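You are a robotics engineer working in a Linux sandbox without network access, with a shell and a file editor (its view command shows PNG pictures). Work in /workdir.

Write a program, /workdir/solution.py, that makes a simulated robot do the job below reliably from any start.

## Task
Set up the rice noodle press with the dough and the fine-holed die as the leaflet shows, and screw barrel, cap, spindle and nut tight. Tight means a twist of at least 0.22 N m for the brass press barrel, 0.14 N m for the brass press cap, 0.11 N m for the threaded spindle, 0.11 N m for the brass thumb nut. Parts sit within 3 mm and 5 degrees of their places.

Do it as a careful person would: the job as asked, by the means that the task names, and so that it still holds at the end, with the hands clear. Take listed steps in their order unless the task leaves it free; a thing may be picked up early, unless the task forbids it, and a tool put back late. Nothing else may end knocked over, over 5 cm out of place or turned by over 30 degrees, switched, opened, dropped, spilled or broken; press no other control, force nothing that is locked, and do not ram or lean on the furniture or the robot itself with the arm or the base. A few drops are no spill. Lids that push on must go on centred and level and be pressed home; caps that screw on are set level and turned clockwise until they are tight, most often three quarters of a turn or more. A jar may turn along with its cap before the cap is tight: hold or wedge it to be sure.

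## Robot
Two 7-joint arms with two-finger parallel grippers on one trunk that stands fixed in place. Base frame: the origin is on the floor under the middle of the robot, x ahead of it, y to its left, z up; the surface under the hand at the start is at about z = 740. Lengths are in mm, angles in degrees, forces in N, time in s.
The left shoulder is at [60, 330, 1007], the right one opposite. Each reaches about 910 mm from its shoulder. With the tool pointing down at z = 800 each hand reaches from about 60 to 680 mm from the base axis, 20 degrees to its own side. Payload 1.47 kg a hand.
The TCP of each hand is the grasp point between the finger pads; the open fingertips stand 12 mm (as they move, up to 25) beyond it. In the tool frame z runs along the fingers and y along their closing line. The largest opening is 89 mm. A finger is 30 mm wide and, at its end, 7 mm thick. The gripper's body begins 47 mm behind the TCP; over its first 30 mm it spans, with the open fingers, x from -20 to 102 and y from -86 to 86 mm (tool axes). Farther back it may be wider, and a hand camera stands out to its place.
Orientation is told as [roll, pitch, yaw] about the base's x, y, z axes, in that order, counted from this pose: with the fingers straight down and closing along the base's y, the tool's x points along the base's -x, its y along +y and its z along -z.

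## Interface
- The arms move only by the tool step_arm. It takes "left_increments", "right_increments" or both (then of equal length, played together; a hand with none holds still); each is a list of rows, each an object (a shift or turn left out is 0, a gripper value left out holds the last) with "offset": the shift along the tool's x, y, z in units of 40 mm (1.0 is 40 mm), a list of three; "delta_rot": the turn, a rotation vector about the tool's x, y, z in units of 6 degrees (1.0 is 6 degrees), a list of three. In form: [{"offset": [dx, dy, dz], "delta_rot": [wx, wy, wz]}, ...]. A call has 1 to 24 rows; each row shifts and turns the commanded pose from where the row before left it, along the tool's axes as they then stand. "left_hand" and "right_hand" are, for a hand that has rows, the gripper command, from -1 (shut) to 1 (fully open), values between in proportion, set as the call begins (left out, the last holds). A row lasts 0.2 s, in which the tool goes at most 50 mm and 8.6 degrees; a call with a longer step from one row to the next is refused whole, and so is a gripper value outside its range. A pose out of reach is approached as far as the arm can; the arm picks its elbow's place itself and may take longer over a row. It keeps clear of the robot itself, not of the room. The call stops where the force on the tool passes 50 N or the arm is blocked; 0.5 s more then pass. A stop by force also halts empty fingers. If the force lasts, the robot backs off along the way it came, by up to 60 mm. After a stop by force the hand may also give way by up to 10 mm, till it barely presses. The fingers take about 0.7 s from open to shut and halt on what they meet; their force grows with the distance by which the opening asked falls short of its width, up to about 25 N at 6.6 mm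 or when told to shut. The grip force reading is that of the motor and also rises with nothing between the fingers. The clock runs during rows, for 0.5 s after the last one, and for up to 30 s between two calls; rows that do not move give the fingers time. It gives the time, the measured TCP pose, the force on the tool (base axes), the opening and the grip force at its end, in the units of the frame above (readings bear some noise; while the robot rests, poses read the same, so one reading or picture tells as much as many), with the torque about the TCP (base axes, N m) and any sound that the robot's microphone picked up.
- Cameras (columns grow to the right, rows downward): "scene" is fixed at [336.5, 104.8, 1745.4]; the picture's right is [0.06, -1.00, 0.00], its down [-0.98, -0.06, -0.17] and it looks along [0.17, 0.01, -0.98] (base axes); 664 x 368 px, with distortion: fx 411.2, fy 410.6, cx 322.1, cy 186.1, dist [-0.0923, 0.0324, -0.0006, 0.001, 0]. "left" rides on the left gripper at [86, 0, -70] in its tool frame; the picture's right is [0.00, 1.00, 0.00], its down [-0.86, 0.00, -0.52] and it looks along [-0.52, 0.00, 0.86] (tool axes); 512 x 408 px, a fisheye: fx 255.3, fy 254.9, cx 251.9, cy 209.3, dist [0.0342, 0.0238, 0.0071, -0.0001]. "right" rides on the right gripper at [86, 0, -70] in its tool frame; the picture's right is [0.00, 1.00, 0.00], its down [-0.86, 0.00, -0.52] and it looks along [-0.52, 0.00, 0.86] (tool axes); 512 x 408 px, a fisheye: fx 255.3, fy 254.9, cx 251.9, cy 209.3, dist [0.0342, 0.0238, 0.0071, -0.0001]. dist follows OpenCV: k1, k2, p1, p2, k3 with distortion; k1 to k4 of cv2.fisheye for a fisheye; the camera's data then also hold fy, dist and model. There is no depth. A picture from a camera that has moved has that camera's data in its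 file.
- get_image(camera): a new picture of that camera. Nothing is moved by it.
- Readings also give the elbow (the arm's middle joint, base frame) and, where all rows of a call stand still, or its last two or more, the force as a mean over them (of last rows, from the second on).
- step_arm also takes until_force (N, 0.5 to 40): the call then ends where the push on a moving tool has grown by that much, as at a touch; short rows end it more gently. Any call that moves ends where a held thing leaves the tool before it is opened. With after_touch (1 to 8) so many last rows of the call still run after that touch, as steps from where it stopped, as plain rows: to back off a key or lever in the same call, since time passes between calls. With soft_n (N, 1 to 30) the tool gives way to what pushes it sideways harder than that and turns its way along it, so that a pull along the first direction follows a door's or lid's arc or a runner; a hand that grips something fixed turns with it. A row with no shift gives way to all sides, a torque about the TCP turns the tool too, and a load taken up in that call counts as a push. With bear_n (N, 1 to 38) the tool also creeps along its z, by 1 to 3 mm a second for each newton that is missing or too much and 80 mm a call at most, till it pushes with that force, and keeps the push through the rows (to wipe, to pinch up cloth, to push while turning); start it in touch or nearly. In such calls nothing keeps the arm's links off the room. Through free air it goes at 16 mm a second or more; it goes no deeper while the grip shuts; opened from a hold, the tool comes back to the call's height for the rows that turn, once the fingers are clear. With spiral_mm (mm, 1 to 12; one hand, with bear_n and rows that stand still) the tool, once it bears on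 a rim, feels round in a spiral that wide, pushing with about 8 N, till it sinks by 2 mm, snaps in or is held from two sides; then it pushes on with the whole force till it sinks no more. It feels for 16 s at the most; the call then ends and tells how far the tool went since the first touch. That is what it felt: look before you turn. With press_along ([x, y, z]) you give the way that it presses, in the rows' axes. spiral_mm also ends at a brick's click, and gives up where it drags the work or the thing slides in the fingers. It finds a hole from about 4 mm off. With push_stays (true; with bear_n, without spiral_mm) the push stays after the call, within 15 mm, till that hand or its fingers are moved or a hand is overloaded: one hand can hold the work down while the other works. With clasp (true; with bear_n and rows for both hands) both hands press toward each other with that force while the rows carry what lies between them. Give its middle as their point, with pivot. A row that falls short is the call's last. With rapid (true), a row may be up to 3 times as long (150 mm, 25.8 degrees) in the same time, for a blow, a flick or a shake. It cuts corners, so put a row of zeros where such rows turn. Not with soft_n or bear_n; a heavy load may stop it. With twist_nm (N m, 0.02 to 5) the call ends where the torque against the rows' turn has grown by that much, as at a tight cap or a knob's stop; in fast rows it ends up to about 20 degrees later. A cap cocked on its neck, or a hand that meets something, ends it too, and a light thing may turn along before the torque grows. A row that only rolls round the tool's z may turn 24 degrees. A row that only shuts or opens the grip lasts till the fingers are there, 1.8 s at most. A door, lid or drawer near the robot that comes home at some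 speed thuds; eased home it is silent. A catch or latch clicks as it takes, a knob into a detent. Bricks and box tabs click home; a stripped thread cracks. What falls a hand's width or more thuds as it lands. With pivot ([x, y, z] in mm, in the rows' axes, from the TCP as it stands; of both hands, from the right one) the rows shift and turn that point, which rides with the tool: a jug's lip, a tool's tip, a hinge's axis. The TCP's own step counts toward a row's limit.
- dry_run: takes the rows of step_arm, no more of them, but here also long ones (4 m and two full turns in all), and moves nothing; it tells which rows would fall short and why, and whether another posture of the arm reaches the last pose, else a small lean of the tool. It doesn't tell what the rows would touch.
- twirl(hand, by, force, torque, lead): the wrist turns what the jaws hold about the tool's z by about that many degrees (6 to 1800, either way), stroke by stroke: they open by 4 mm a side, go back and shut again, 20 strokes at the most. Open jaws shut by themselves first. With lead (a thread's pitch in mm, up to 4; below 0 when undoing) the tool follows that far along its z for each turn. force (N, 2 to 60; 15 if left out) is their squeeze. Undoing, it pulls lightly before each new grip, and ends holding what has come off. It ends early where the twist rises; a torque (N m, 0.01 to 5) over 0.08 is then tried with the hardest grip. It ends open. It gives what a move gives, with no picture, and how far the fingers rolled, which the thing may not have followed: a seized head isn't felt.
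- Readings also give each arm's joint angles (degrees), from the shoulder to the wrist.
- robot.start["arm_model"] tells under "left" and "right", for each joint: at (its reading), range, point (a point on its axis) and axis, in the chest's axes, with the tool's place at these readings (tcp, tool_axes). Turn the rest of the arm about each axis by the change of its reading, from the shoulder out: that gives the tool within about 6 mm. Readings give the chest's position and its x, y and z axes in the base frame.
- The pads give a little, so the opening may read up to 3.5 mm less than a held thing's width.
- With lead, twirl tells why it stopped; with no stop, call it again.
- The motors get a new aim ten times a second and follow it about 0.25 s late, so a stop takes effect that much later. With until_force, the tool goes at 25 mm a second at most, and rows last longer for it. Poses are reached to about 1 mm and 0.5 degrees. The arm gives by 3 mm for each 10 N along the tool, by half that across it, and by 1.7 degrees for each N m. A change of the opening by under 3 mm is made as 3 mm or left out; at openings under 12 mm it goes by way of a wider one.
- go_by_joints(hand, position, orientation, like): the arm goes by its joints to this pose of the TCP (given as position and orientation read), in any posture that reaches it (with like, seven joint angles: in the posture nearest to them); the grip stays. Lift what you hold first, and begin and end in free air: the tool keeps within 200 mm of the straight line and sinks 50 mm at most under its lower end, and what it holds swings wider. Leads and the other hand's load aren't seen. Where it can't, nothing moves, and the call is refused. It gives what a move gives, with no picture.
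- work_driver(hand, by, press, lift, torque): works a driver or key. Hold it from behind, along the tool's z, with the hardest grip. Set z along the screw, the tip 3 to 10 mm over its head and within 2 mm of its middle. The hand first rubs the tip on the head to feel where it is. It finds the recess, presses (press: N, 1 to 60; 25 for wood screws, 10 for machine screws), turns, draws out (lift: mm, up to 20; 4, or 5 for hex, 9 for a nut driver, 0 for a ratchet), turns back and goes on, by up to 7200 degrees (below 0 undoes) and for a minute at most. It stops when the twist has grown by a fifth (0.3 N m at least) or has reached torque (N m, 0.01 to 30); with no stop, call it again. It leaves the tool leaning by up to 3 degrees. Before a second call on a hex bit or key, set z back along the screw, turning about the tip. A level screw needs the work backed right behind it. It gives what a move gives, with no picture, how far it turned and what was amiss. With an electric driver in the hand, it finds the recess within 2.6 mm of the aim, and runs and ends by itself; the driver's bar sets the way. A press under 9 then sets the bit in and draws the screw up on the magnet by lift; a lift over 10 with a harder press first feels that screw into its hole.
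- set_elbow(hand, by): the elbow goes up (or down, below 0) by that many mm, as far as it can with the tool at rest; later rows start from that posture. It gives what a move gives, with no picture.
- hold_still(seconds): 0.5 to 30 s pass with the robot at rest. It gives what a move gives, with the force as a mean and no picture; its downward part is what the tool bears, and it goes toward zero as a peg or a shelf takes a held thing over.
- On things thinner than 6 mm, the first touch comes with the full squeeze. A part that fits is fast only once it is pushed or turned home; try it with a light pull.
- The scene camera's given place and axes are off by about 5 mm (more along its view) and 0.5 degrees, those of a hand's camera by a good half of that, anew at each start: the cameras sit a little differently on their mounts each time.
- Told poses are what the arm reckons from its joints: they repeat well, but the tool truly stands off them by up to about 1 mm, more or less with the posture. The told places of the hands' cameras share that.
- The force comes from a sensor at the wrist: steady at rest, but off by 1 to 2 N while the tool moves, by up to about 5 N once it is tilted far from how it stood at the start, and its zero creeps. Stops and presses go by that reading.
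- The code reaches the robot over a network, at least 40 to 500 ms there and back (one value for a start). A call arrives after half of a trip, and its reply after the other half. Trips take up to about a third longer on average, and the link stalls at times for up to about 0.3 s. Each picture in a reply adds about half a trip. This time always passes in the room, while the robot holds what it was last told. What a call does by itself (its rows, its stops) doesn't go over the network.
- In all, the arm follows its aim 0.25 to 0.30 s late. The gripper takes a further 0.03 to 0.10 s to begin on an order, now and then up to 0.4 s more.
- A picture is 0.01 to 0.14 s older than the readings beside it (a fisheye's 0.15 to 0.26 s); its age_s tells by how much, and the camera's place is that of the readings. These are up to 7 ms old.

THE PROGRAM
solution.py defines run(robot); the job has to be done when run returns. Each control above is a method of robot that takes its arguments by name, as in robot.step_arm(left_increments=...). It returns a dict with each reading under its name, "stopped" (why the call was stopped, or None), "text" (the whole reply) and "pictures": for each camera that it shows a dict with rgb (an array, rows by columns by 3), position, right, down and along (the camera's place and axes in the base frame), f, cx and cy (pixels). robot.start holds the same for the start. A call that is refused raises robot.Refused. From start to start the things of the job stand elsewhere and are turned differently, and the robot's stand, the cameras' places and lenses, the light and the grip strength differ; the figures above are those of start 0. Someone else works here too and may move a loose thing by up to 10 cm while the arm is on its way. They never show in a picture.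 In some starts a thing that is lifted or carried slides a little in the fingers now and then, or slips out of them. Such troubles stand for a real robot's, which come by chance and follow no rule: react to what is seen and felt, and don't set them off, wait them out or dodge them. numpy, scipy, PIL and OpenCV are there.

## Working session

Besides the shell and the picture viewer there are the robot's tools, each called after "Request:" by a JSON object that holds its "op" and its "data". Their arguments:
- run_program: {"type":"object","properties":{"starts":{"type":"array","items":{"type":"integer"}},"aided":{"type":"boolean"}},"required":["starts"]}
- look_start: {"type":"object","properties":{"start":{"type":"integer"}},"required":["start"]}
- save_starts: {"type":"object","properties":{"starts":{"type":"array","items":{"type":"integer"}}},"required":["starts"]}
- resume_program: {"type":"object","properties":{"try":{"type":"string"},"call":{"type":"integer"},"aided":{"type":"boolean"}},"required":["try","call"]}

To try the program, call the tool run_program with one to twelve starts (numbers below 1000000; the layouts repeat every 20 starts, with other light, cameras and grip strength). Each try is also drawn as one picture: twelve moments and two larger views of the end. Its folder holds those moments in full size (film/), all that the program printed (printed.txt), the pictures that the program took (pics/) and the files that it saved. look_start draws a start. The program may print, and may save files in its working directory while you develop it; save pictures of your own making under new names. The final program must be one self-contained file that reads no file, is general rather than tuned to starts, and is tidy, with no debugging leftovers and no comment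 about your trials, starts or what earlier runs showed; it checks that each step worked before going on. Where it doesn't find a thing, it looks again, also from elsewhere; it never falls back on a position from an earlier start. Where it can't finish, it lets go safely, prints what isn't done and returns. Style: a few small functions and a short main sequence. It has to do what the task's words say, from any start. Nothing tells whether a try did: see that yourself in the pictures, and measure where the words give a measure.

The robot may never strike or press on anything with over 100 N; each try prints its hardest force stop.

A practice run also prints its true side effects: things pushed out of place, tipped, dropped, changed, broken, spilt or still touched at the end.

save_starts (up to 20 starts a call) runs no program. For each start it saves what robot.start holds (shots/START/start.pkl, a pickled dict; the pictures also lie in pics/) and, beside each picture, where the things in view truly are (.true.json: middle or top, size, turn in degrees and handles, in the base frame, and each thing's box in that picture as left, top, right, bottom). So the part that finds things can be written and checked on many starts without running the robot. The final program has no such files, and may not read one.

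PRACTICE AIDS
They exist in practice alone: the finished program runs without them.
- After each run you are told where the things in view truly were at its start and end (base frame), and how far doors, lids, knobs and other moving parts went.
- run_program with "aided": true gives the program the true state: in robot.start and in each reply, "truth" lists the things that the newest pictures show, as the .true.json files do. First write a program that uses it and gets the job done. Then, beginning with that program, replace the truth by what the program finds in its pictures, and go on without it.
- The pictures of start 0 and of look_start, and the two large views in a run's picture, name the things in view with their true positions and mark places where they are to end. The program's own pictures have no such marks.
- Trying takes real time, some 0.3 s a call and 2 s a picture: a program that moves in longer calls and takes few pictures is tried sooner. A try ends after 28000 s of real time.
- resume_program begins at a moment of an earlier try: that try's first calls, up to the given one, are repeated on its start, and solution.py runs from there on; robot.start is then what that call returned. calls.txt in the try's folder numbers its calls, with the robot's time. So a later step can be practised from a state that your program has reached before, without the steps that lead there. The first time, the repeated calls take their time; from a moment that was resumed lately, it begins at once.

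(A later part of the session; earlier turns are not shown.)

```bash
cd /workdir; sed -n 1,480p dev/main.py
```

```text
"""Sets up the rice noodle press: fine die, barrel, dough, piston, cap, spindle, crank and nut.

Lengths are in mm and angles in degrees, in the base frame with heights counted from the table.
"""
import itertools
from collections import namedtuple
from contextlib import suppress

import cv2
import numpy as np
from numpy.linalg import norm
from scipy.optimize import least_squares
from scipy.signal import fftconvolve
from scipy.spatial.transform import Rotation

UP = np.array([0.0, 0.0, 1.0])
FLAT = 1 - UP
TABLE = 740 * UP
TABLE_TINT = np.array([1.07, 1, 0.85])
LEVEL = np.eye(3)
DOWN = np.diag([-1.0, 1.0, -1.0])
STILL = np.zeros(6)
WIDEST, WRIST_RANGE, REACH = 89, 150, 644
CAMERA_AT = np.array([86, 0, -70])
CAMERA_AXES = np.array([[0, 1, 0], [-0.8556, 0, -0.5177], [-0.5177, 0, 0.8556]])
CELL = 1.5
GRID = np.mgrid[210:870:CELL, -400:400:CELL, 0:1][..., 0].transpose(1, 2, 0)
CONVINCING = 0.26

Pose = namedtuple("Pose", "at axes score", defaults=(LEVEL, 0.0))

# A shape stands on its origin: drums (radius, bottom, top), round holes (radius, height),
# level polylines (corners, height) and a wire hoop (radius, height, wire radius).
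Shape = namedtuple("Shape", "drums holes lines hoop", defaults=((), (), None))
STAND = Shape([(34.45, 79, 93.6)], [(27.45, 93.6)], hoop=(69.2, 29.9, 4.25))
HUB = (55, 7), (19, 7.3), (9, 13), (-9, 13), (-13, 9), (-13, -9), (-9, -13), (9, -13), (19, -7.3), (55, -7)
SQUARE_HOLE = (4.85, -4.85), (4.85, 4.85), (-4.85, 4.85), (-4.85, -4.85), (4.85, -4.85)
KNOB = [(72 + 9 * np.cos(angle), 9 * np.sin(angle)) for angle in np.linspace(0, 2 * np.pi, 11)]

# Heights of a part's underside: rest (as laid out), entry (where it meets the press or is let go) and
# seat (fitted). It is gripped across width with the fingertips at pinch above its underside.
# A threaded part takes so many turns from entry to seat and is tight at twist (N m).
Part = namedtuple("Part", "shape brass width pinch rest entry seat turns twist", defaults=(0, 0))
PARTS = {
    "die": Part(Shape([(25.6, 0, 3)]), True, 51, -1.2, 22, 95.2, 80),
    "barrel": Part(Shape([(26.2, 2, 78), (25.4, 87, 90)], [(23.2, 90)]), True, 52, 50, 0, 89, 83, 3, 0.22),
    "dough": Part(Shape([(20.1, 3, 52)]), False, 41, 39, 4, 136, 83),
    "piston": Part(Shape([(21.8, 0, 10), (9.7, 10, 29.7)]), False, 20, 17, 0, 157.5, 138),
    "cap": Part(Shape([(29.4, 0, 15.7), (14.5, 17, 34)], [(5.9, 32)]), True, 60, 3, 0, 167.4, 161, 3, 0.14),
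    "spindle": Part(Shape([(5.6, 27, 62), (12, 62, 76), (2.8, 86, 97)]), False, 24, 54, 8, 186.3, 168, 3, 0.11),
    "crank": Part(Shape([], lines=[(HUB, 10), (SQUARE_HOLE, 10)]), True, 24, 1.5, 0, 253, 244.4),
    "nut": Part(Shape([(12.6, 2, 14.8)], [(3.1, 14.8)]), True, 25, 6, 0, 260.7, 254.4, 6, 0.11),
}


class Trouble(Exception):
    """A step did not go as it should."""


# ---------------------------------------------------------------- geometry

def turn(vector):
    return Rotation.from_rotvec(vector, degrees=True).as_matrix()


def turn_between(axes, other):
    return Rotation.from_matrix(axes.T @ other).as_rotvec(degrees=True)


def heading(vector):
    return np.degrees(np.arctan2(vector[1], vector[0]))


def wrapped(angle, period=360):
    return (angle + period / 2) % period - period / 2


def apart(places, other):
    return norm((places - other)[..., :2], axis=-1)


def shifted(pose, shift):
    return Pose(pose.at + shift, pose.axes)


def at_least(pose, height):
    return shifted(pose, max(height - pose.at[2], 0) * UP)


def top_of(shape):
    return max(piece[-1] for piece in (*shape.drums, *shape.lines))


def fingertip(width):
    """How far the fingertips stand beyond the TCP at an opening."""
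    return np.sqrt(55**2 - (width / 2 - 9) ** 2) - 30


# ---------------------------------------------------------------- seeing

def sample(image, pixels):
    """Reads an image at pixels given as column + i * row."""
    spots = np.stack([pixels.real, pixels.imag], -1).astype(np.float32).reshape(-1, pixels.shape[-1], 2)
    return cv2.remap(image, spots, None, cv2.INTER_LINEAR).reshape(pixels.shape + image.shape[2:])


def edge_field(rgb):
    """Edges of evened-out contrast, as complex numbers with twice the angle of their normal."""
    red, green, blue = cv2.split(cv2.GaussianBlur(rgb, (0, 0), 0.8))
    channels = (red + green + blue) / 3, 1.5 * (green - blue), 1.5 * (red - green)
    edges = sum((cv2.Scharr(c, -1, 1, 0) + 1j * cv2.Scharr(c, -1, 0, 1)) ** 2 for c in channels) / 1024
    strength = np.sqrt(abs(edges)) + 1e-6
    return edges / (2 * strength * (cv2.GaussianBlur(strength, (0, 0), 3) + 0.02))


class View:
    """A hand camera's picture with the place that it was taken from."""

    def __init__(self, picture, tool, width, mount, white):
        self.picture, self.tool = picture, tool
        self.remount(mount)
        rgb = picture["rgb"].astype(np.float32)
        self.rgb = np.float32(rgb / white * white.mean() / (np.median(rgb[:260]) + 1))
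        edges = edge_field(self.rgb)
        self.edges = np.dstack([edges.real, edges.imag]).astype(np.float32)
        self.seen = np.zeros(rgb.shape[:2], np.float32)
        cv2.circle(self.seen, (round(picture["cx"]), round(picture["cy"])), 277, 1, -1)
        self.seen[:4] = self.seen[-55:] = self.seen[:, :4] = self.seen[:, -4:] = 0
        self.blank_fingers(width)

    def remount(self, mount):
        """Places the camera, off its nominal mount by a shift and a turn in its own axes."""
        nominal = CAMERA_AXES @ self.tool.axes.T
        self.eye = self.tool.at + self.tool.axes @ CAMERA_AT + mount[:3] @ nominal
        self.axes = turn(mount[3:]) @ nominal

    def pixels(self, points):
        lens = self.picture
        x, y, z = np.moveaxis((points - self.eye) @ self.axes.T, -1, 0)
        off_axis = np.hypot(x, y) + 1e-9
        angle = np.arctan2(off_axis, z)
        scale = angle * np.polyval([*lens["dist"][::-1], 1], angle**2) / off_axis
        return lens["cx"] + lens["f"] * scale * x + 1j * (lens["cy"] + lens["fy"] * scale * y)

    def blank(self, corners):
        """Leaves out what a convex thing hides."""
        spots = self.pixels(corners)
        hull = cv2.convexHull(np.int32([spots.real, spots.imag]).T)
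        cv2.fillConvexPoly(self.seen, hull, 0)
        cv2.polylines(self.seen, [hull], True, 0, 6)

    def blank_fingers(self, width):
        end = fingertip(width)
        finger = (0, end), (8, end), (22, end - 45), (0, end - 45)
        links = (0, end - 45), (24, end - 45), (45, -50), (0, -50)
        for side, section in itertools.product((-1, 1), (finger, links)):
            corners = np.array([(x, side * (width / 2 + y), z) for x in (-15, 15) for y, z in section])
            self.blank(self.tool.at + corners @ self.tool.axes.T)

    def shows(self, points):
        return sample(self.seen, self.pixels(points)) > 0.9

    def edge_match(self, points, tangents):
        spots = self.pixels(points)
        along = self.pixels(points + tangents) - spots
        along = (along / abs(along)) ** 2
        edges = sample(self.edges, spots)
        return -edges[..., 0] * along.real - edges[..., 1] * along.imag


def arc(radius, height, middle=0.0, half=np.pi):
    """Points on a level arc, each with its tangent."""
    count = int(4 + half * min(radius, 26) / 1.5)
    angle = middle + half * ((2 * np.arange(count) + 1) / count - 1)
    outward = np.c_[np.cos(angle), np.sin(angle), 0 * angle]
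    return np.c_[radius * outward + height * UP, np.cross(UP, outward)]


def line(start, end):
    """Points on a line, each with its tangent."""
    way = np.subtract(end, start)
    points = np.linspace(start, end, int(norm(way) / 3) + 5)[1:-1]
    return np.c_[points, 0 * points + way / norm(way)]


def hidden(points, eye, drums):
    """Which points lie behind one of the drums."""
    covered = np.zeros(len(points), bool)
    ray = eye - points
    nearest = -(points * ray)[:, :2].sum(1) / (ray[:, :2] ** 2).sum(1)
    for radius, bottom, top in drums:
        low, high = (np.maximum(z - points[:, 2], 0) / ray[:, 2] for z in (bottom, top))
        passing = points + np.clip(nearest, low, high)[:, None] * ray
        covered |= (top > points[:, 2] + 2.5) & (apart(passing, 0) < radius - 0.2)
    return covered


def outline(shape, eye):
    """Points and tangents of the edges of a shape that show from an eye, in the shape's frame."""
    facing, distance = np.arctan2(eye[1], eye[0]), apart(eye, 0)
    edges = [arc(radius, height) for radius, height in shape.holes]
    for radius, bottom, top in shape.drums:
        edges.append(arc(radius, top))
        if distance > radius and top > bottom + 3:
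            half = np.arccos(radius / distance)
            edges.append(arc(radius, bottom, facing, half))
            for angle in (facing - half, facing + half):
                x, y = radius * np.cos(angle), radius * np.sin(angle)
                edges.append(line([x, y, bottom], [x, y, top]))
    for corners, height in shape.lines:
        edges += [line([*start, height], [*end, height]) for start, end in itertools.pairwise(corners)]
    if shape.hoop:
        radius, height, wire = shape.hoop
        middle, tangent = np.hsplit(arc(radius, height), 2)
        across = np.cross(tangent, eye - middle)
        across *= wire / norm(across, axis=1)[:, None]
        edges += [np.c_[middle + across, tangent], np.c_[middle - across, tangent]]
    edges = np.vstack(edges)
    return edges[~hidden(edges[:, :3], eye, shape.drums)]


def fit(views, shape, pose, x=0, y=0, z=0, tilt=0, yaw=0):
    """The pose whose outline lies best on the views' edges, sought so far along and about a pose's axes."""
    for scale in (1, 0.4, 0.15, 0.05):
        steps = (np.linspace(-span, span, 9) * scale if span else [0] for span in (x, y, z, 0, tilt, yaw))
        moves = np.array(list(itertools.product(*steps)))
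        places, axes = pose.at + moves[:, :3] @ pose.axes.T, pose.axes @ turn(moves[:, 3:])
        total, count = -1e-6 * abs(moves).sum(1), 0
        for view in views:
            edges = outline(shape, (view.eye - pose.at) @ pose.axes)
            edges = edges[view.shows(pose.at + edges[:, :3] @ pose.axes.T)]
            if len(edges):
                points, tangents = (half @ axes.transpose(0, 2, 1) for half in np.hsplit(edges, 2))
                total += view.edge_match(places[:, None] + points, tangents).sum(1)
                count += len(edges)
        best = np.argmax(total)
        pose = Pose(places[best], axes[best], total[best] / (count + 10))
    return pose


def plane_edges(views, height):
    """The edges that the views show on a level plane over the table."""
    total, count = 0, 0.2
    for view in views:
        spots = view.pixels(GRID + height * UP)
        seen = sample(view.seen, spots)
        total, count = total + seen * edge_field(sample(view.rgb, spots)), count + seen
    return total / count


def search(views, shape, height, near=None):
    """The likeliest poses of an upright shape at a height, anywhere or near a place."""
    edges = outline(shape, 1e5 * UP)
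    levels = edges[:, 2].round()
    planes = {level: plane_edges(views, height + level) for level in set(levels)}
    yaws = np.arange(0, 360, 6 if shape.lines else 360)
    votes = np.zeros((len(yaws), *GRID.shape[:2]), np.float32)
    for (index, yaw), level in itertools.product(enumerate(yaws), planes):
        points, tangents = (half @ turn(yaw * UP).T for half in np.hsplit(edges[levels == level], 2))
        kernel = np.zeros((101, 101), np.complex64)
        np.add.at(kernel, tuple(np.int32(50.5 - points.T[:2] / CELL)), (tangents[:, 0] + 1j * tangents[:, 1]) ** 2)
        votes[index] += fftconvolve(planes[level], kernel, "same").real
    best, best_yaw = votes.max(0) * (near is None or apart(GRID, near) < 140), yaws[votes.argmax(0)]
    peaks = zip(*np.nonzero((best == cv2.dilate(best, np.ones((21, 21)))) & (best > 1)))
    guesses = [Pose(GRID[peak] + height * UP, turn(best_yaw[peak] * UP), best[peak]) for peak in peaks]
    return ranked(fit(views, shape, guess, 2, 2, yaw=4 if shape.lines else 0) for guess in ranked(guesses)[:8])


def ranked(poses):
    return sorted((pose for pose in poses if pose.score > CONVINCING), key=lambda pose: -pose.score)


def colours(views, points):
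    """The colours in which the views show points, and one plain white so that there always are some."""
    return np.vstack([[1, 1, 1], *(sample(view.rgb, view.pixels(points))[view.shows(points)] for view in views)])


def colour_fits(views, part, pose):
    """Whether the views show brass, or else no colour at all, where a part would stand."""
    inside = outline(part.shape, 1e5 * UP)[:, :3] * [0.8, 0.8, 1]
    red, green, blue = colours(views, pose.at + inside @ pose.axes.T).T + 0.05
    if part.brass:
        return np.percentile(1 - blue / green, 75) > 0.25 and np.median(red / green) > 0.9
    return abs(np.median(1 - blue / green)) < 0.12 and abs(np.median(1 - green / red)) < 0.15


def fine_holes(views, pose):
    """The most small dark holes that a view shows toward the rim of a die."""
    x, y = np.mgrid[-24:24:0.5, -24:24:0.5]
    counts = []
    for view in views:
        face = pose.at + np.dstack([x, y, 0 * x + 3])
        shade = sample(view.rgb[..., 1], view.pixels(face))
        dips = cv2.GaussianBlur(shade, (0, 0), 1) / cv2.GaussianBlur(shade + 0.01, (0, 0), 4)
        holes = (dips == cv2.erode(dips, np.ones((9, 9)))) & (dips < 0.95)
        counts.append(np.sum(holes & view.shows(face) & (abs(np.hypot(x, y) - 17) < 4.5)))
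    return max(counts)


def looks_like(views, name, pose):
    return colour_fits(views, PARTS[name], pose) and (name != "die" or fine_holes(views, pose) > 12)


def solve_mount(views, stand):
    """The camera's mounting error from views of the bare stand, and how badly it explains them."""
    rings = (STAND._replace(hoop=None), 90), (Shape([], hoop=STAND.hoop), 30)

    def misfit(unknown, sightings):
        errors = [unknown[:6] / [30, 30, 60, 3, 3, 3]]
        for view, height, seen in sightings:
            view.remount(unknown[:6])
            error = view.axes @ (np.r_[unknown[6:], height] - view.eye) - seen
            errors.append((error - 0.7 * seen * (seen @ error) / (seen @ seen)) * 200 / norm(seen))
        return np.concatenate(errors)

    guess = np.r_[STILL, stand[:2]]
    for span in (8, 3, 1.5):
        sightings = []
        for view, (shape, height) in itertools.product(views, rings):
            view.remount(guess[:6])
            found = fit([view], shape, Pose(np.r_[guess[6:], 0]), span, span, span)
            sightings.append((view, height, view.axes @ (found.at + height * UP - view.eye)))
        guess = least_squares(misfit, guess, loss="soft_l1", f_scale=0.3, args=[sightings]).x
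    return guess[:6], np.percentile(abs(misfit(guess, sightings)), 80)


def bare_table(view, middle):
    """The mask of the pixels that show plain table, which is what most of those around a place do."""
    shades = np.log(cv2.GaussianBlur(view.rgb, (0, 0), 1.5) + 0.05)
    hues = np.diff(shades)
    cells = GRID[::8, ::8]
    usual = np.median(sample(hues, view.pixels(cells))[(apart(cells, middle) < 220) & view.shows(cells)], 0)
    plain = (norm(hues - usual, axis=2) < 0.06) & (np.hypot(*np.gradient(shades[..., 1])) < 0.03)
    return cv2.morphologyEx(view.seen * plain, cv2.MORPH_OPEN, np.ones((5, 5)))


def map_clutter(views, middle):
    """Posts (x, y, top, radius) that fill the space through which no view shows bare table."""
    cells = GRID[::8, ::8].reshape(-1, 3)
    levels = cells + np.arange(0, 160, 10)[:, None, None] * UP
    free = np.any([sample(bare_table(view, middle), view.pixels(levels)) > 0.9 for view in views], 0)
    tops = 10 * np.cumprod(~free, 0).sum(0)
    low, high = np.percentile(cells[free[0]], [0.5, 99.5], axis=0)
    beside_table = np.any((cells < low) | (cells > high), 1)
    tops[beside_table] = 50
    return np.c_[cells[:, :2], tops, 0 * tops + 6][tops > 0]


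# ---------------------------------------------------------------- moving

class Arm:
    """One arm with its latest readings. Its wrist angle counts anticlockwise from above."""

    def __init__(self, robot, hand):
        self.robot, self.hand, self.side = robot, hand, 1 if hand == "left" else -1
        self.shoulder = np.add(robot.start["chest position"], robot.start["arm_model"][hand]["point"][0]) - TABLE
        self.mount, self.white = STILL, np.ones(3)
        self.read(robot.start)

    def read(self, reply):
        own = {name.removeprefix(f"{self.hand}_"): value for name, value in reply.items()}
        self.at = own["position"] - TABLE
        self.axes = Rotation.from_euler("xyz", own["orientation"], degrees=True).as_matrix() @ DOWN
        self.wrist = self.side * own["joint angles"][6]
        self.load, self.twist = -own["contact_force"][2], own["ft_torque"][2]
        self.width, self.stopped = own["grip_width"], own["stopped"]

    def step(self, rows, opening=None, **options):
        """Plays rows of a shift and a turn in the tool's axes; tells why they were stopped, if so."""
        if opening is not None:
            options[f"{self.hand}_hand"] = 2 * min(opening / WIDEST, 1) - 1
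        rows = [{"offset": (row[:3] / 40).tolist(), "delta_rot": (row[3:] / 6).tolist()} for row in rows]
        for first in range(0, len(rows), 24):
            self.read(self.robot.step_arm(**{f"{self.hand}_increments": rows[first:first + 24]}, **options))
            if self.stopped:
                break
        return self.stopped

    def grip(self, opening):
        self.step([STILL], opening)

    def look(self):
        self.step([STILL])
        picture = self.robot.get_image(camera=self.hand)["pictures"][self.hand]
        return View(picture, Pose(self.at, self.axes), self.width, self.mount, self.white)

    def wrist_at(self, pose):
        now, then = (heading(tool.axes[:, 1]) - heading(tool.at - self.shoulder) for tool in (self, pose))
        return wrapped(self.wrist + then - now)

    def pointing_down(self, at, wrist):
        return Pose(at, turn((wrist - self.wrist_at(Pose(at, DOWN))) * UP) @ DOWN)

    def stretch(self, pose):
        """How far the wrist joint would be from the shoulder."""
        x, y, z = (pose.at - self.shoulder) @ pose.axes
        return np.hypot(np.hypot(x, y) - 76.3, z - 246.6)

    def within_reach(self, pose):
        inward = (self.shoulder - pose.at) * FLAT / apart(self.shoulder, pose.at)
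        for _ in range(4):
            pose = shifted(pose, max(self.stretch(pose) - REACH, 0) * inward)
        return pose

    def between(self, start, goal, pace):
        """Poses up to a goal, turning the way that keeps the wrist in its range."""
        first, last = (self.wrist_at(pose) + heading(pose.at - self.shoulder) for pose in (start, goal))
        way, swing = goal.at - start.at, (last - first) * UP
        lean = turn_between(turn(swing) @ start.axes, goal.axes)
        shares = np.linspace(0, 1, 2 + int(max(norm(way) / pace, (norm(swing) + norm(lean)) / 8.5)))[1:]
        return [Pose(start.at + share * way, turn(share * swing) @ start.axes @ turn(share * lean)) for share in shares]

    def move(self, *goals, pace=38, **options):
        """Goes through poses at so many mm a row, as near as the reach allows."""
        legs = itertools.pairwise([self, *goals])
        poses = [self] + [self.within_reach(pose) for start, goal in legs for pose in self.between(start, goal, pace)]
        rows = [np.r_[(b.at - a.at) @ a.axes, turn_between(a.axes, b.axes)] for a, b in itertools.pairwise(poses)]
        return self.step(rows, **options)

    def settle(self, goal, within=0.35):
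        """Goes to a pose nearby and corrects until it is met closely."""
        if self.move(goal):
            raise Trouble(self.stopped)
        for _ in range(5):
            if apart(goal.at, self.at) < within and abs(goal.at[2] - self.at[2]) < 0.7:
                return
            miss = np.r_[(goal.at - self.at) @ self.axes, turn_between(self.axes, goal.axes)]
            self.step([0.65 * miss, STILL])
        if norm(goal.at - self.at) > 2.5:
            raise Trouble("the hand does not get to its place")

    def lower(self, depth, pace=2.5, force=4):
        """Goes down until something is touched; tells whether it was."""
        return self.move(shifted(self, -depth * UP), pace=pace, until_force=force)

    def roll(self, angle, pace=24, **options):
        """Turns clockwise about the tool's axis at so many degrees a row; tells how far it got."""
        before, count = heading(self.axes[:, 1]), 1 + int(abs(angle) / pace)
        self.step([np.r_[0, 0, 0, 0, 0, angle / count]] * count, **options)
        return wrapped(before - heading(self.axes[:, 1]) - angle / 2) + angle / 2

    def balls(self, pose, opening):
        """Balls (x, y, z, radius) that cover the hand and the forearm."""
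        half, end = opening / 2, fingertip(opening)
        finger = (9, half + 4, end - 4, 6), (-9, half + 4, end - 4, 6), (0, half + 10, end - 30, 15)
        body = (0, half + 25, -40, 17), (0, 66, -69, 22), (0, 25, -69, 22), (0, 30, -115, 45)
        hand = np.array([(x, side * y, z, radius) for x, y, z, radius in finger + body for side in (-1, 1)]
                        + [(86, 0, -75, 22), (50, 0, -85, 15), (0, 0, -180, 45), (0, 0, -247, 45)])
        wrist = pose.at - 247 * pose.axes[:, 2]
        inward = (self.shoulder - wrist) * FLAT / apart(self.shoulder, wrist)
        bulge = 25 * self.side * np.cross(inward, UP)
        forearm = [(*wrist + (76 + along) * inward + bulge + along / 3 * UP, 72) for along in (0, 70, 140, 210)]
        return np.vstack([np.c_[pose.at + hand[:, :3] @ pose.axes.T, hand[:, 3]], forearm])


def gaps(balls, posts):
    """Each ball's distance from the nearest post."""
    beside = np.maximum(apart(balls[:, None], posts) - posts[:, 3], 0)
    above = np.maximum(balls[:, None, 2] - posts[:, 2], 0)
    return np.hypot(beside, above).min(1, initial=1000) - balls[:, 3]


class Bench:
    """The two arms and what is known of the things before them."""

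    def __init__(self, robot):
        self.arms = [Arm(robot, "left"), Arm(robot, "right")]
        self.press, self.leg_yaw, self.fitted = None, 0, []
        self.places, self.clutter = {}, None

    def posts(self, without, fitted):
        """The stand and the other parts as posts (x, y, top, radius), with these parts fitted."""
        posts = [(*self.press[:2], 35, 75), (*self.press[:2], 94, 36)]
        posts += [(*spot + 6 * UP, 11) for spot in self.press + legs(self.leg_yaw)]
        for name in self.places.keys() - {without}:
            at = self.press + PARTS[name].seat * UP if name in fitted else self.places[name].at
            posts += [(*at + top * UP, radius + 2) for radius, _, top in PARTS[name].shape.drums]
            if name == "crank" and (name in self.fitted or name not in fitted):
                lever = (0, 0, 10), (20, 0, 10), (40, 0, 10), (60, 0, 10), (72, 0, 50)
                posts += [(*at + self.places[name].axes @ spot, 12) for spot in lever]
```

```bash
cd /workdir; sed -n 480,1000p dev/main.py
```

```text
                posts += [(*at + self.places[name].axes @ spot, 12) for spot in lever]
        return np.array(posts)

    def travel(self, arm, goal, opening=None, overhang=25):
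        """Sends the other arm aside, then crosses above everything and comes down at the goal."""
        for other in self.arms:
            if other is not arm and abs(other.at[1]) < 400:
                self.park(other)
        self.cross(arm, goal, opening, overhang)

    def park(self, arm):
        place = np.array([400, 450 * arm.side, 350])
        self.cross(arm, arm.pointing_down(place, np.clip(arm.wrist, -120, 120)), None, 25)

    def cross(self, arm, goal, opening, overhang):
        height = skyline(self.fitted) + overhang + 20
        over = arm.within_reach(at_least(goal, height))
        if arm.at[2] < height - 10 and arm.move(at_least(arm, height)) or arm.move(over, opening=opening):
            raise Trouble(arm.stopped)
        if norm(arm.at - over.at) > 8 or norm(turn_between(arm.axes, over.axes)) > 8:
            orientation = Rotation.from_matrix(over.axes @ DOWN).as_euler("xyz", degrees=True).tolist()
            arm.read(arm.robot.go_by_joints(hand=arm.hand, position=(over.at + TABLE).tolist(), orientation=orientation))
        if goal.at[2] < height - 1 and arm.move(at_least(goal, height), goal, pace=15, until_force=8):
            raise Trouble(arm.stopped)


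def press_shape(fitted):
    """The outside of the press with the parts fitted so far."""
    outer = [PARTS[name] for name in fitted if PARTS[name].turns]
    drums = [(radius, part.seat + low, part.seat + high) for part in outer for radius, low, high in part.shape.drums]
    holes = [(radius, part.seat + height) for part in outer for radius, height in part.shape.holes]
    return STAND._replace(drums=STAND.drums + drums, holes=STAND.holes + holes)


def legs(yaw):
    """Points along the three legs of the stand, from its middle."""
    leg = np.array([(46, 0, 80), (58, 0, 76), (64, 0, 55), (74, 0, 8)])
    return np.vstack([leg @ turn((yaw + third) * UP).T for third in (0, 120, 240)])


def skyline(fitted):
    """The height of the tallest thing on the table."""
    return 300 if "crank" in fitted else max(top_of(press_shape(fitted)), 140)


# ---------------------------------------------------------------- finding things

def look_round(bench, arm, wrist=-WRIST_RANGE):
    """Views of the table from high on an arm's own side."""
    views = []
    for x in (600, 430):
        place = np.array([x, 150 * arm.side, max(250, skyline(bench.fitted) + 45)])
        bench.travel(arm, arm.pointing_down(place, wrist * arm.side), WIDEST)
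        views.append(arm.look())
    return views


def fresh_views(bench):
    """Yields one set of views of the whole table after another, each from other sides."""
    for wrist in (-WRIST_RANGE, 110, 0):
        yield [view for arm in bench.arms for view in look_round(bench, arm, wrist)]


def spot_press(bench, views):
    """Notes where the views show the press; tells whether they do."""
    shape = press_shape(bench.fitted)
    found = [] if bench.press is None else [fit(views, shape, Pose(bench.press), 5, 5)]
    if not found or found[0].score < 1.5 * CONVINCING:
        found = ranked(found + search(views, shape, 0, bench.press))
    if found:
        bench.press = found[0].at
        bench.leg_yaw = min(range(0, 120, 4), key=lambda yaw: colours(views, bench.press + legs(yaw)).mean())
    return bool(found)


def spot_part(bench, views, name, near=None):
    """Notes where the views show a loose part; tells whether they do."""
    part, others = PARTS[name], bench.posts(name, bench.fitted)
    expected = part.rest if near is None else near[2]
    found = [pose for height in {part.rest, 0} for pose in search(views, part.shape, height, near)
             if apart(others[:, :3], pose.at).min() > 25 and looks_like(views, name, pose)]
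    if found:
        bench.places[name] = max(found, key=lambda pose: pose.score + 0.08 * (abs(pose.at[2] - expected) < 1))
    return bool(found)


def find_press(bench, *first_views):
    if not any(spot_press(bench, views) for views in itertools.chain(first_views, fresh_views(bench))):
        raise Trouble("the press is nowhere to be seen")


def find_part(bench, name):
    if not any(spot_part(bench, views, name) for views in fresh_views(bench)):
        raise Trouble(f"the {name} is nowhere to be seen")


def calibrate(bench, arm):
    """Learns how a hand's camera sits by looking at the stand from several sides; gives the views."""
    bench.travel(arm, arm.pointing_down(bench.press + 190 * UP, 120 * arm.side), WIDEST)
    views = [arm.look()]
    arm.white = np.median(views[0].picture["rgb"][:260], (0, 1)) / TABLE_TINT
    for wrist, height in ((120, 125), (0, 125), (0, 190), (-120, 190), (-120, 125)):
        arm.move(arm.pointing_down(bench.press + height * UP, wrist * arm.side))
        views.append(arm.look())
    mount, misfit = solve_mount(views, bench.press)
    stand = fit(views, STAND, Pose(bench.press), 8, 8)
    if misfit > 0.5 or min(fit([view], STAND, stand).score for view in views) < CONVINCING:
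        raise Trouble("the views of the stand disagree")
    arm.mount, bench.press = mount, stand.at
    return views


def survey(bench):
    """Finds the stand, the parts and the clutter around them."""
    find_press(bench, [arm.look() for arm in bench.arms])
    close, wide = [], []
    for arm in bench.arms:
        close += persist(calibrate, bench, arm)
        wide += look_round(bench, arm)
    bench.clutter = map_clutter(close + wide, bench.press)
    for name in PARTS:
        spot_part(bench, wide, name) or spot_part(bench, close, name)


# ---------------------------------------------------------------- fetching parts

Grasp = namedtuple("Grasp", "cost room arm tool lean")


class Hold:
    """A part in a hand, with its pose in the tool's frame."""

    def __init__(self, name, grasp, place):
        self.name, self.part, self.arm, self.lean = name, PARTS[name], grasp.arm, grasp.lean
        self.origin = Pose(self.arm.at, grasp.tool.axes)
        self.note(place, self.origin)

    def note(self, pose, tool):
        self.offset, self.axes = (pose.at - tool.at) @ tool.axes * [1, 0, 1], tool.axes.T @ pose.axes

    def pose(self):
        return Pose(self.arm.at + self.arm.axes @ self.offset, self.arm.axes @ self.axes)

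    def height(self):
        """The height of the part's underside, as long as it is held."""
        if not self.firm():
            raise Trouble(f"the {self.name} slipped out")
        return self.pose().at[2]

    def firm(self):
        return -10 < self.arm.width - self.part.width < 3

    def upright_at(self, place, wrist):
        """The tool's pose that holds the part upright at a place."""
        axes = self.arm.pointing_down(place, wrist).axes
        axes = turn(np.degrees(np.cross(axes @ self.axes @ UP, UP))) @ axes
        return Pose(place - axes @ self.offset, axes)

    def look(self):
        """Notes if the part has slid or drooped in the fingers; gives the view of what lies beyond it."""
        view, was, shape, droop = self.arm.look(), self.pose(), self.part.shape, 0
        if self.name == "crank":
            shape, droop = shape._replace(lines=[*shape.lines, (KNOB, 50), (KNOB[3:8], 10)]), 6
        now = fit([view], shape, Pose(was.at - 5 * UP, was.axes @ turn([0, droop, 0])), z=6, tilt=droop)
        slid = was.at[2] - now.at[2] > 2.5 or turn_between(was.axes, now.axes)[1] > 2.5
        if slid and now.score > 1.1 * fit([view], shape, was, z=1.2).score:
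            self.note(now, self.arm)
        rims = [arc(radius, height) for radius, _, top in shape.drums for height in (0, top)]
        rims += [line([*corner, 0], [*corner, height]) for corners, height in shape.lines for corner in corners]
        view.blank(self.pose().at + np.vstack(rims)[:, :3] @ self.pose().axes.T)
        return view


def opening_for(name):
    return min(PARTS[name].width + 18, WIDEST)


def pinching(part, place, yaw, lean):
    """The tool's pose that pinches a part at a place, with the fingertips clear of the table."""
    axes = turn(yaw * UP) @ place.axes @ turn([0, lean, 0]) @ DOWN
    pinch = max(part.pinch, 1 + 15 * abs(axes[2, 0]) - place.at[2])
    return Pose(place.at + pinch * UP - fingertip(part.width) * axes[:, 2], axes)


def over_press(bench, name):
    """Where the TCP is while it holds a part just clear of the press."""
    part, earlier = PARTS[name], list(PARTS)[:list(PARTS).index(name)]
    return bench.press + (top_of(press_shape(earlier)) + 8 + part.pinch + fingertip(part.width)) * UP


def grasps(bench, name, place, fitted, arms, leans):
    """Yields the ways in which the arms can get at a part, with the room that each leaves."""
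    part, posts = PARTS[name], bench.posts(name, fitted)
    distance = apart(bench.clutter[:, :3], place.at)
    clutter = bench.clutter[(distance > part.width / 2 + 25) & (distance < 170)]
    for arm, yaw, lean in itertools.product(arms, range(0, 360, 180 if part.shape.lines else 15), leans):
        tool = pinching(part, place, yaw, lean)
        if abs(arm.wrist_at(tool)) > WRIST_RANGE or arm.stretch(shifted(tool, 40 * UP)) > REACH:
            continue
        way_in = [arm.within_reach(at_least(tool, height)) for height in np.linspace(0, skyline(fitted) + 45, 7)]
        balls = [arm.balls(pose, opening_for(name)) for pose in way_in]
        room = np.min([gaps(some, posts) for some in balls], 0)
        crowding = np.sum(np.maximum(30 - room, 0) ** 2) + np.sum(np.clip(12 - gaps(balls[0], clutter), 0, 25) ** 2)
        effort = 10 * abs(lean) + 0.2 * arm.stretch(tool) + (arm.wrist_at(tool) / 60) ** 4
        yield Grasp(crowding + effort, room.min(), arm, tool, lean)


def straight_grasp(bench, name, place, fitted):
    """The best roomy grasp from straight above by an arm that also reaches the press, if there is one."""
    arms = [arm for arm in bench.arms if arm.stretch(Pose(over_press(bench, name), DOWN)) < REACH]
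    return cheapest(grasp for grasp in grasps(bench, name, place, fitted, arms, [0]) if grasp.room > 4)


def cheapest(choices):
    return min(choices, key=lambda grasp: grasp.cost, default=None)


def hover(bench, name):
    """Brings an open hand just above a loose part, following it if it has been moved."""
    part, views = PARTS[name], []
    for _ in range(6):
        if name not in bench.places:
            find_part(bench, name)
        place = bench.places[name]
        grasp = straight_grasp(bench, name, place, bench.fitted)
        grasp = grasp or cheapest(grasps(bench, name, place, bench.fitted, bench.arms, range(-24, 25, 12)))
        if not grasp:
            raise Trouble(f"the {name} is out of reach")
        bench.travel(grasp.arm, shifted(grasp.tool, (top_of(part.shape) - part.pinch + 15) * UP), opening_for(name))
        views = views[-1:] + [grasp.arm.look()]
        if not spot_part(bench, views, name, place.at):
            views = []
            del bench.places[name]
            continue
        seen = bench.places[name]
        swing = turn_between(place.axes, seen.axes)
        if norm(seen.at - place.at) < 6 and norm(swing) < 10:
            return grasp._replace(tool=Pose(grasp.tool.at + seen.at - place.at, turn(swing) @ grasp.tool.axes))
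    raise Trouble(f"the {name} is not where it seemed to be")


def pick(bench, name):
    """Grips a loose part and tells how it sits in the hand."""
    part, grasp = PARTS[name], hover(bench, name)
    arm, tool = grasp.arm, grasp.tool
    arm.settle(at_least(tool, arm.at[2]), 0.8)
    if arm.move(tool, pace=5, until_force=6) and arm.at[2] > tool.at[2] + 2:
        raise Trouble(f"the fingers met something beside the {name}")
    place = fit([arm.look()], part.shape, bench.places[name], 3, 3)
    if place.score < 0.8 * CONVINCING:
        raise Trouble(f"the {name} is not between the fingers")
    arm.settle(shifted(tool, place.at - bench.places[name].at), 0.5)
    arm.grip(part.width - 6 if name == "dough" else 0)
    hold = Hold(name, grasp, place)
    if not hold.firm():
        arm.grip(opening_for(name))
        raise Trouble(f"the fingers did not close on the {name}")
    return hold


def put_down(bench, hold, tool):
    """Sets a held part down gently where the tool's pose puts it, or else where the hand was stopped."""
    arm = hold.arm
    try:
        bench.travel(arm, shifted(tool, 40 * UP), overhang=hold.offset[2] + 5)
        arm.settle(shifted(tool, 35 * UP), 0.7)
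    finally:
        arm.lower(hold.height() + 3, pace=3)
        place = hold.pose()
        bench.places[hold.name] = Pose(place.at, turn(heading(place.axes[:, 0]) * UP))
        arm.grip(opening_for(hold.name))


def move_to_free_spot(bench, hold, fitted):
    """Puts a held part on bare table where it can be gripped straight once these parts are fitted."""
    name, cells = hold.name, GRID[::16, ::16].reshape(-1, 3)
    room = gaps(np.c_[cells, cells[:, 2]], np.vstack([bench.clutter, bench.posts(name, bench.fitted)]))
    for cell in cells[np.argsort(0.1 * apart(cells, hold.origin.at) - np.minimum(room, 70))][:80]:
        place = Pose(cell, bench.places[name].axes)
        grasp = cheapest(grasps(bench, name, place, bench.fitted, [hold.arm], [hold.lean]))
        if grasp and grasp.room > 10 and straight_grasp(bench, name, shifted(place, 20 * UP), fitted):
            return put_down(bench, hold, grasp.tool)
    put_down(bench, hold, hold.origin)
    raise Trouble(f"there is no free spot for the {name}")


def make_handy(bench, name, fitted):
    """Moves a part that could not be gripped straight once these parts are fitted."""
    if name in bench.places and not PARTS[name].rest and not straight_grasp(bench, name, bench.places[name], fitted):
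        move_to_free_spot(bench, pick(bench, name), fitted)


# ---------------------------------------------------------------- fitting parts

def starting_wrist(bench, hold):
    """Wound back for a thread; for the crank, so that its knob ends out of the way to the nut."""
    if hold.name == "crank" and "nut" in bench.places:
        toward_nut = bench.places["nut"].at - bench.press
        return min(range(-40, WRIST_RANGE - 10, 10),
                   key=lambda wrist: toward_nut @ hold.upright_at(bench.press, wrist - 50).axes @ hold.axes[:, 0])
    return WRIST_RANGE - 15 if hold.part.turns or hold.name == "crank" else np.clip(hold.arm.wrist, -120, 120)


def line_up(bench, hold):
    """Holds a part just above the press, on its axis."""
    wrist, top = starting_wrist(bench, hold), top_of(press_shape(bench.fitted))
    for aside in (70, -70, 70, -70) if hold.name == "crank" else (0, 0, 70, -70, 0):
        tool, expected = hold.upright_at(bench.press + (top + 25) * UP, wrist), bench.press
        bench.travel(hold.arm, shifted(tool, aside * tool.axes[:, 1]), overhang=hold.offset[2] + 5)
        if spot_press(bench, [hold.look()]) and apart(bench.press, expected) < 4:
            hold.arm.move(hold.upright_at(bench.press + (top + 15) * UP, wrist))
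            return hold.arm.settle(hold.upright_at(bench.press + (top + 5) * UP, wrist))
    raise Trouble("the press is not where it seemed to be")


def set_in(hold):
    """Lowers a part to its entry, feeling for the opening if it lands on the rim."""
    arm, entry = hold.arm, hold.part.entry
    hangs = hold.name in ("dough", "piston")
    for feel in (False, False, True, True):
        if feel and hold.name != "dough":
            arm.step([STILL] * 3, bear_n=4, spiral_mm=3)
        if not arm.lower(max(hold.height() - entry, 0) + (0 if hangs else 4)) and not hangs:
            raise Trouble(f"the {hold.name} met nothing")
        if hold.height() < entry + (8 if hold.name == "spindle" else 2):
            return
        hold.look()
    arm.move(shifted(arm, 4 * UP))
    if arm.load < 8:
        raise Trouble(f"the {hold.name} does not go in")
    arm.move(shifted(arm, -4 * UP))  # The press hangs on it, so its thread has caught.


def slip_on_square(hold):
    """Turns the crank on the spindle with a slight wiggle until it drops over the square."""
    arm, down = hold.arm, -hold.axes[:, 2]
    start, pressing = Pose(arm.at, arm.axes), {"pivot": hold.offset.tolist(), "press_along": down.tolist()}
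    for wiggle in (0.7, 1.1, 0.9, 1.6):
        circling = np.diff(wiggle * np.exp(2j * np.pi * np.arange(10) / 4.5))
        shifts = [hold.axes @ [way.real, way.imag, 0] for way in circling]
        arm.step([np.r_[wiggle * hold.axes[:, 0], 0, 0, 0]])
        for _ in range(8):
            arm.step([np.r_[shift, 1.5 * down] for shift in shifts], bear_n=4, twist_nm=0.08, **pressing)
            if arm.stopped or hold.height() < hold.part.entry - 3:
                arm.step([np.r_[shift / 2, 0, 0, 0] for shift in shifts], bear_n=6, **pressing)
            if hold.height() < hold.part.seat + 3.5:
                return
        arm.move(Pose(start.at + 4 * UP, arm.axes), shifted(start, 4 * UP))
        arm.settle(shifted(start, 3 * UP))
        arm.lower(12)
    raise Trouble("the crank does not go over the square")


def twist_up(arm, twist, slack):
    """Turns on in small steps until a twist is felt; gives the highest that was."""
    felt = [0]
    while felt[-1] < twist and len(felt) < 15 and arm.wrist > -WRIST_RANGE - 15:
        arm.roll(3)
        felt.append(arm.twist - slack)
    return max(felt)


def screw(bench, hold):
    """Screws a part home stroke by stroke: briskly at first, slowly toward the seat."""
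    arm, part = hold.arm, PARTS[hold.name]
    whole, turned, slack = 360 * part.turns, 0, arm.twist
    for _ in range(2 * part.turns + 5):
        stroke, brisk = arm.wrist + WRIST_RANGE, whole - 70 - turned
        if brisk > 10:
            turned += arm.roll(min(stroke, brisk), bear_n=4, twist_nm=1.3 * part.twist)
        else:
            turned += arm.roll(stroke, 6, twist_nm=0.6 * part.twist)
        if arm.stopped and twist_up(arm, 1.6 * part.twist, slack) > 1.3 * part.twist:
            return
        arm.grip(part.width + 8)
        arm.roll(arm.wrist - WRIST_RANGE)
        height = np.interp(turned, [0, whole], [part.entry, part.seat]) + part.pinch + fingertip(part.width)
        arm.settle(arm.pointing_down(bench.press + height * UP, arm.wrist), 0.5)
        slack = arm.twist
        arm.grip(0)
        if not hold.firm():
            raise Trouble(f"the {hold.name} is no longer between the fingers")
    raise Trouble(f"the {hold.name} does not get tight")


def check_seated(bench, arm, name):
    """Looks whether a part sits in its place; one that lies deep in the press is looked at from right above."""
    part, deep = PARTS[name], name in ("die", "dough")
    for wrist in (np.clip(arm.wrist, -120, 120), 60, -60):
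        tool = arm.pointing_down(bench.press + (skyline([*bench.fitted, name]) + 45) * UP, wrist)
        arm.move(at_least(arm, tool.at[2]))
        bench.travel(arm, shifted(tool, -70 * deep * tool.axes[:, 0]), WIDEST)
        views = [arm.look()]
        if spot_press(bench, views):
            seat = Pose(bench.press + part.seat * UP, bench.places[name].axes)
            seen = fit(views, part.shape, shifted(seat, 4 * UP), z=7, tilt=10 * (name == "crank"))
            if deep and looks_like(views, name, seat):
                return
            if not deep and seen.score > 0.8 * CONVINCING and norm(seen.at - seat.at) < (7 if name == "crank" else 3):
                return
    raise Trouble(f"the {name} does not sit in its place")


def install(bench, name):
    """Fetches a part, fits it to the press and checks that it sits there."""
    hold = pick(bench, name)
    arm, part = hold.arm, hold.part
    if hold.lean or arm.stretch(Pose(over_press(bench, name), DOWN)) > REACH:
        move_to_free_spot(bench, hold, bench.fitted)
        raise Trouble(f"the {name} needs another grip")
    try:
        line_up(bench, hold)
        set_in(hold)
        if name == "crank":
            slip_on_square(hold)
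    except Trouble:
        if hold.firm():
            put_down(bench, hold, hold.origin)
        else:
            del bench.places[name]
        raise
    bench.places[name] = Pose(bench.press + part.seat * UP, hold.pose().axes)
    try:
        if part.turns:
            screw(bench, hold)
        arm.grip(part.width + 7)
        check_seated(bench, arm, name)
    except Trouble:
        arm.grip(part.width + 7)
        del bench.places[name]
        raise
    bench.fitted.append(name)


def persist(step, bench, *arguments):
    """Does a step; if it runs into trouble, looks where the press stands and begins anew, a few times."""
    for tries_left in reversed(range(5)):
        try:
            return step(bench, *arguments)
        except Trouble:
            if not tries_left:
                raise
            find_press(bench)


def run(robot):
    bench, order = Bench(robot), list(PARTS)
    try:
        survey(bench)
        for index, name in enumerate(order):
            persist(make_handy, bench, name, order[:index])
        for name in order:
            persist(install, bench, name)
    except (Trouble, robot.Refused) as trouble:
        print(f"Not fitted: {', '.join(order[len(bench.fitted):])} ({trouble}).")
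    for arm in bench.arms:
        with suppress(Trouble, robot.Refused):
            bench.park(arm)
```

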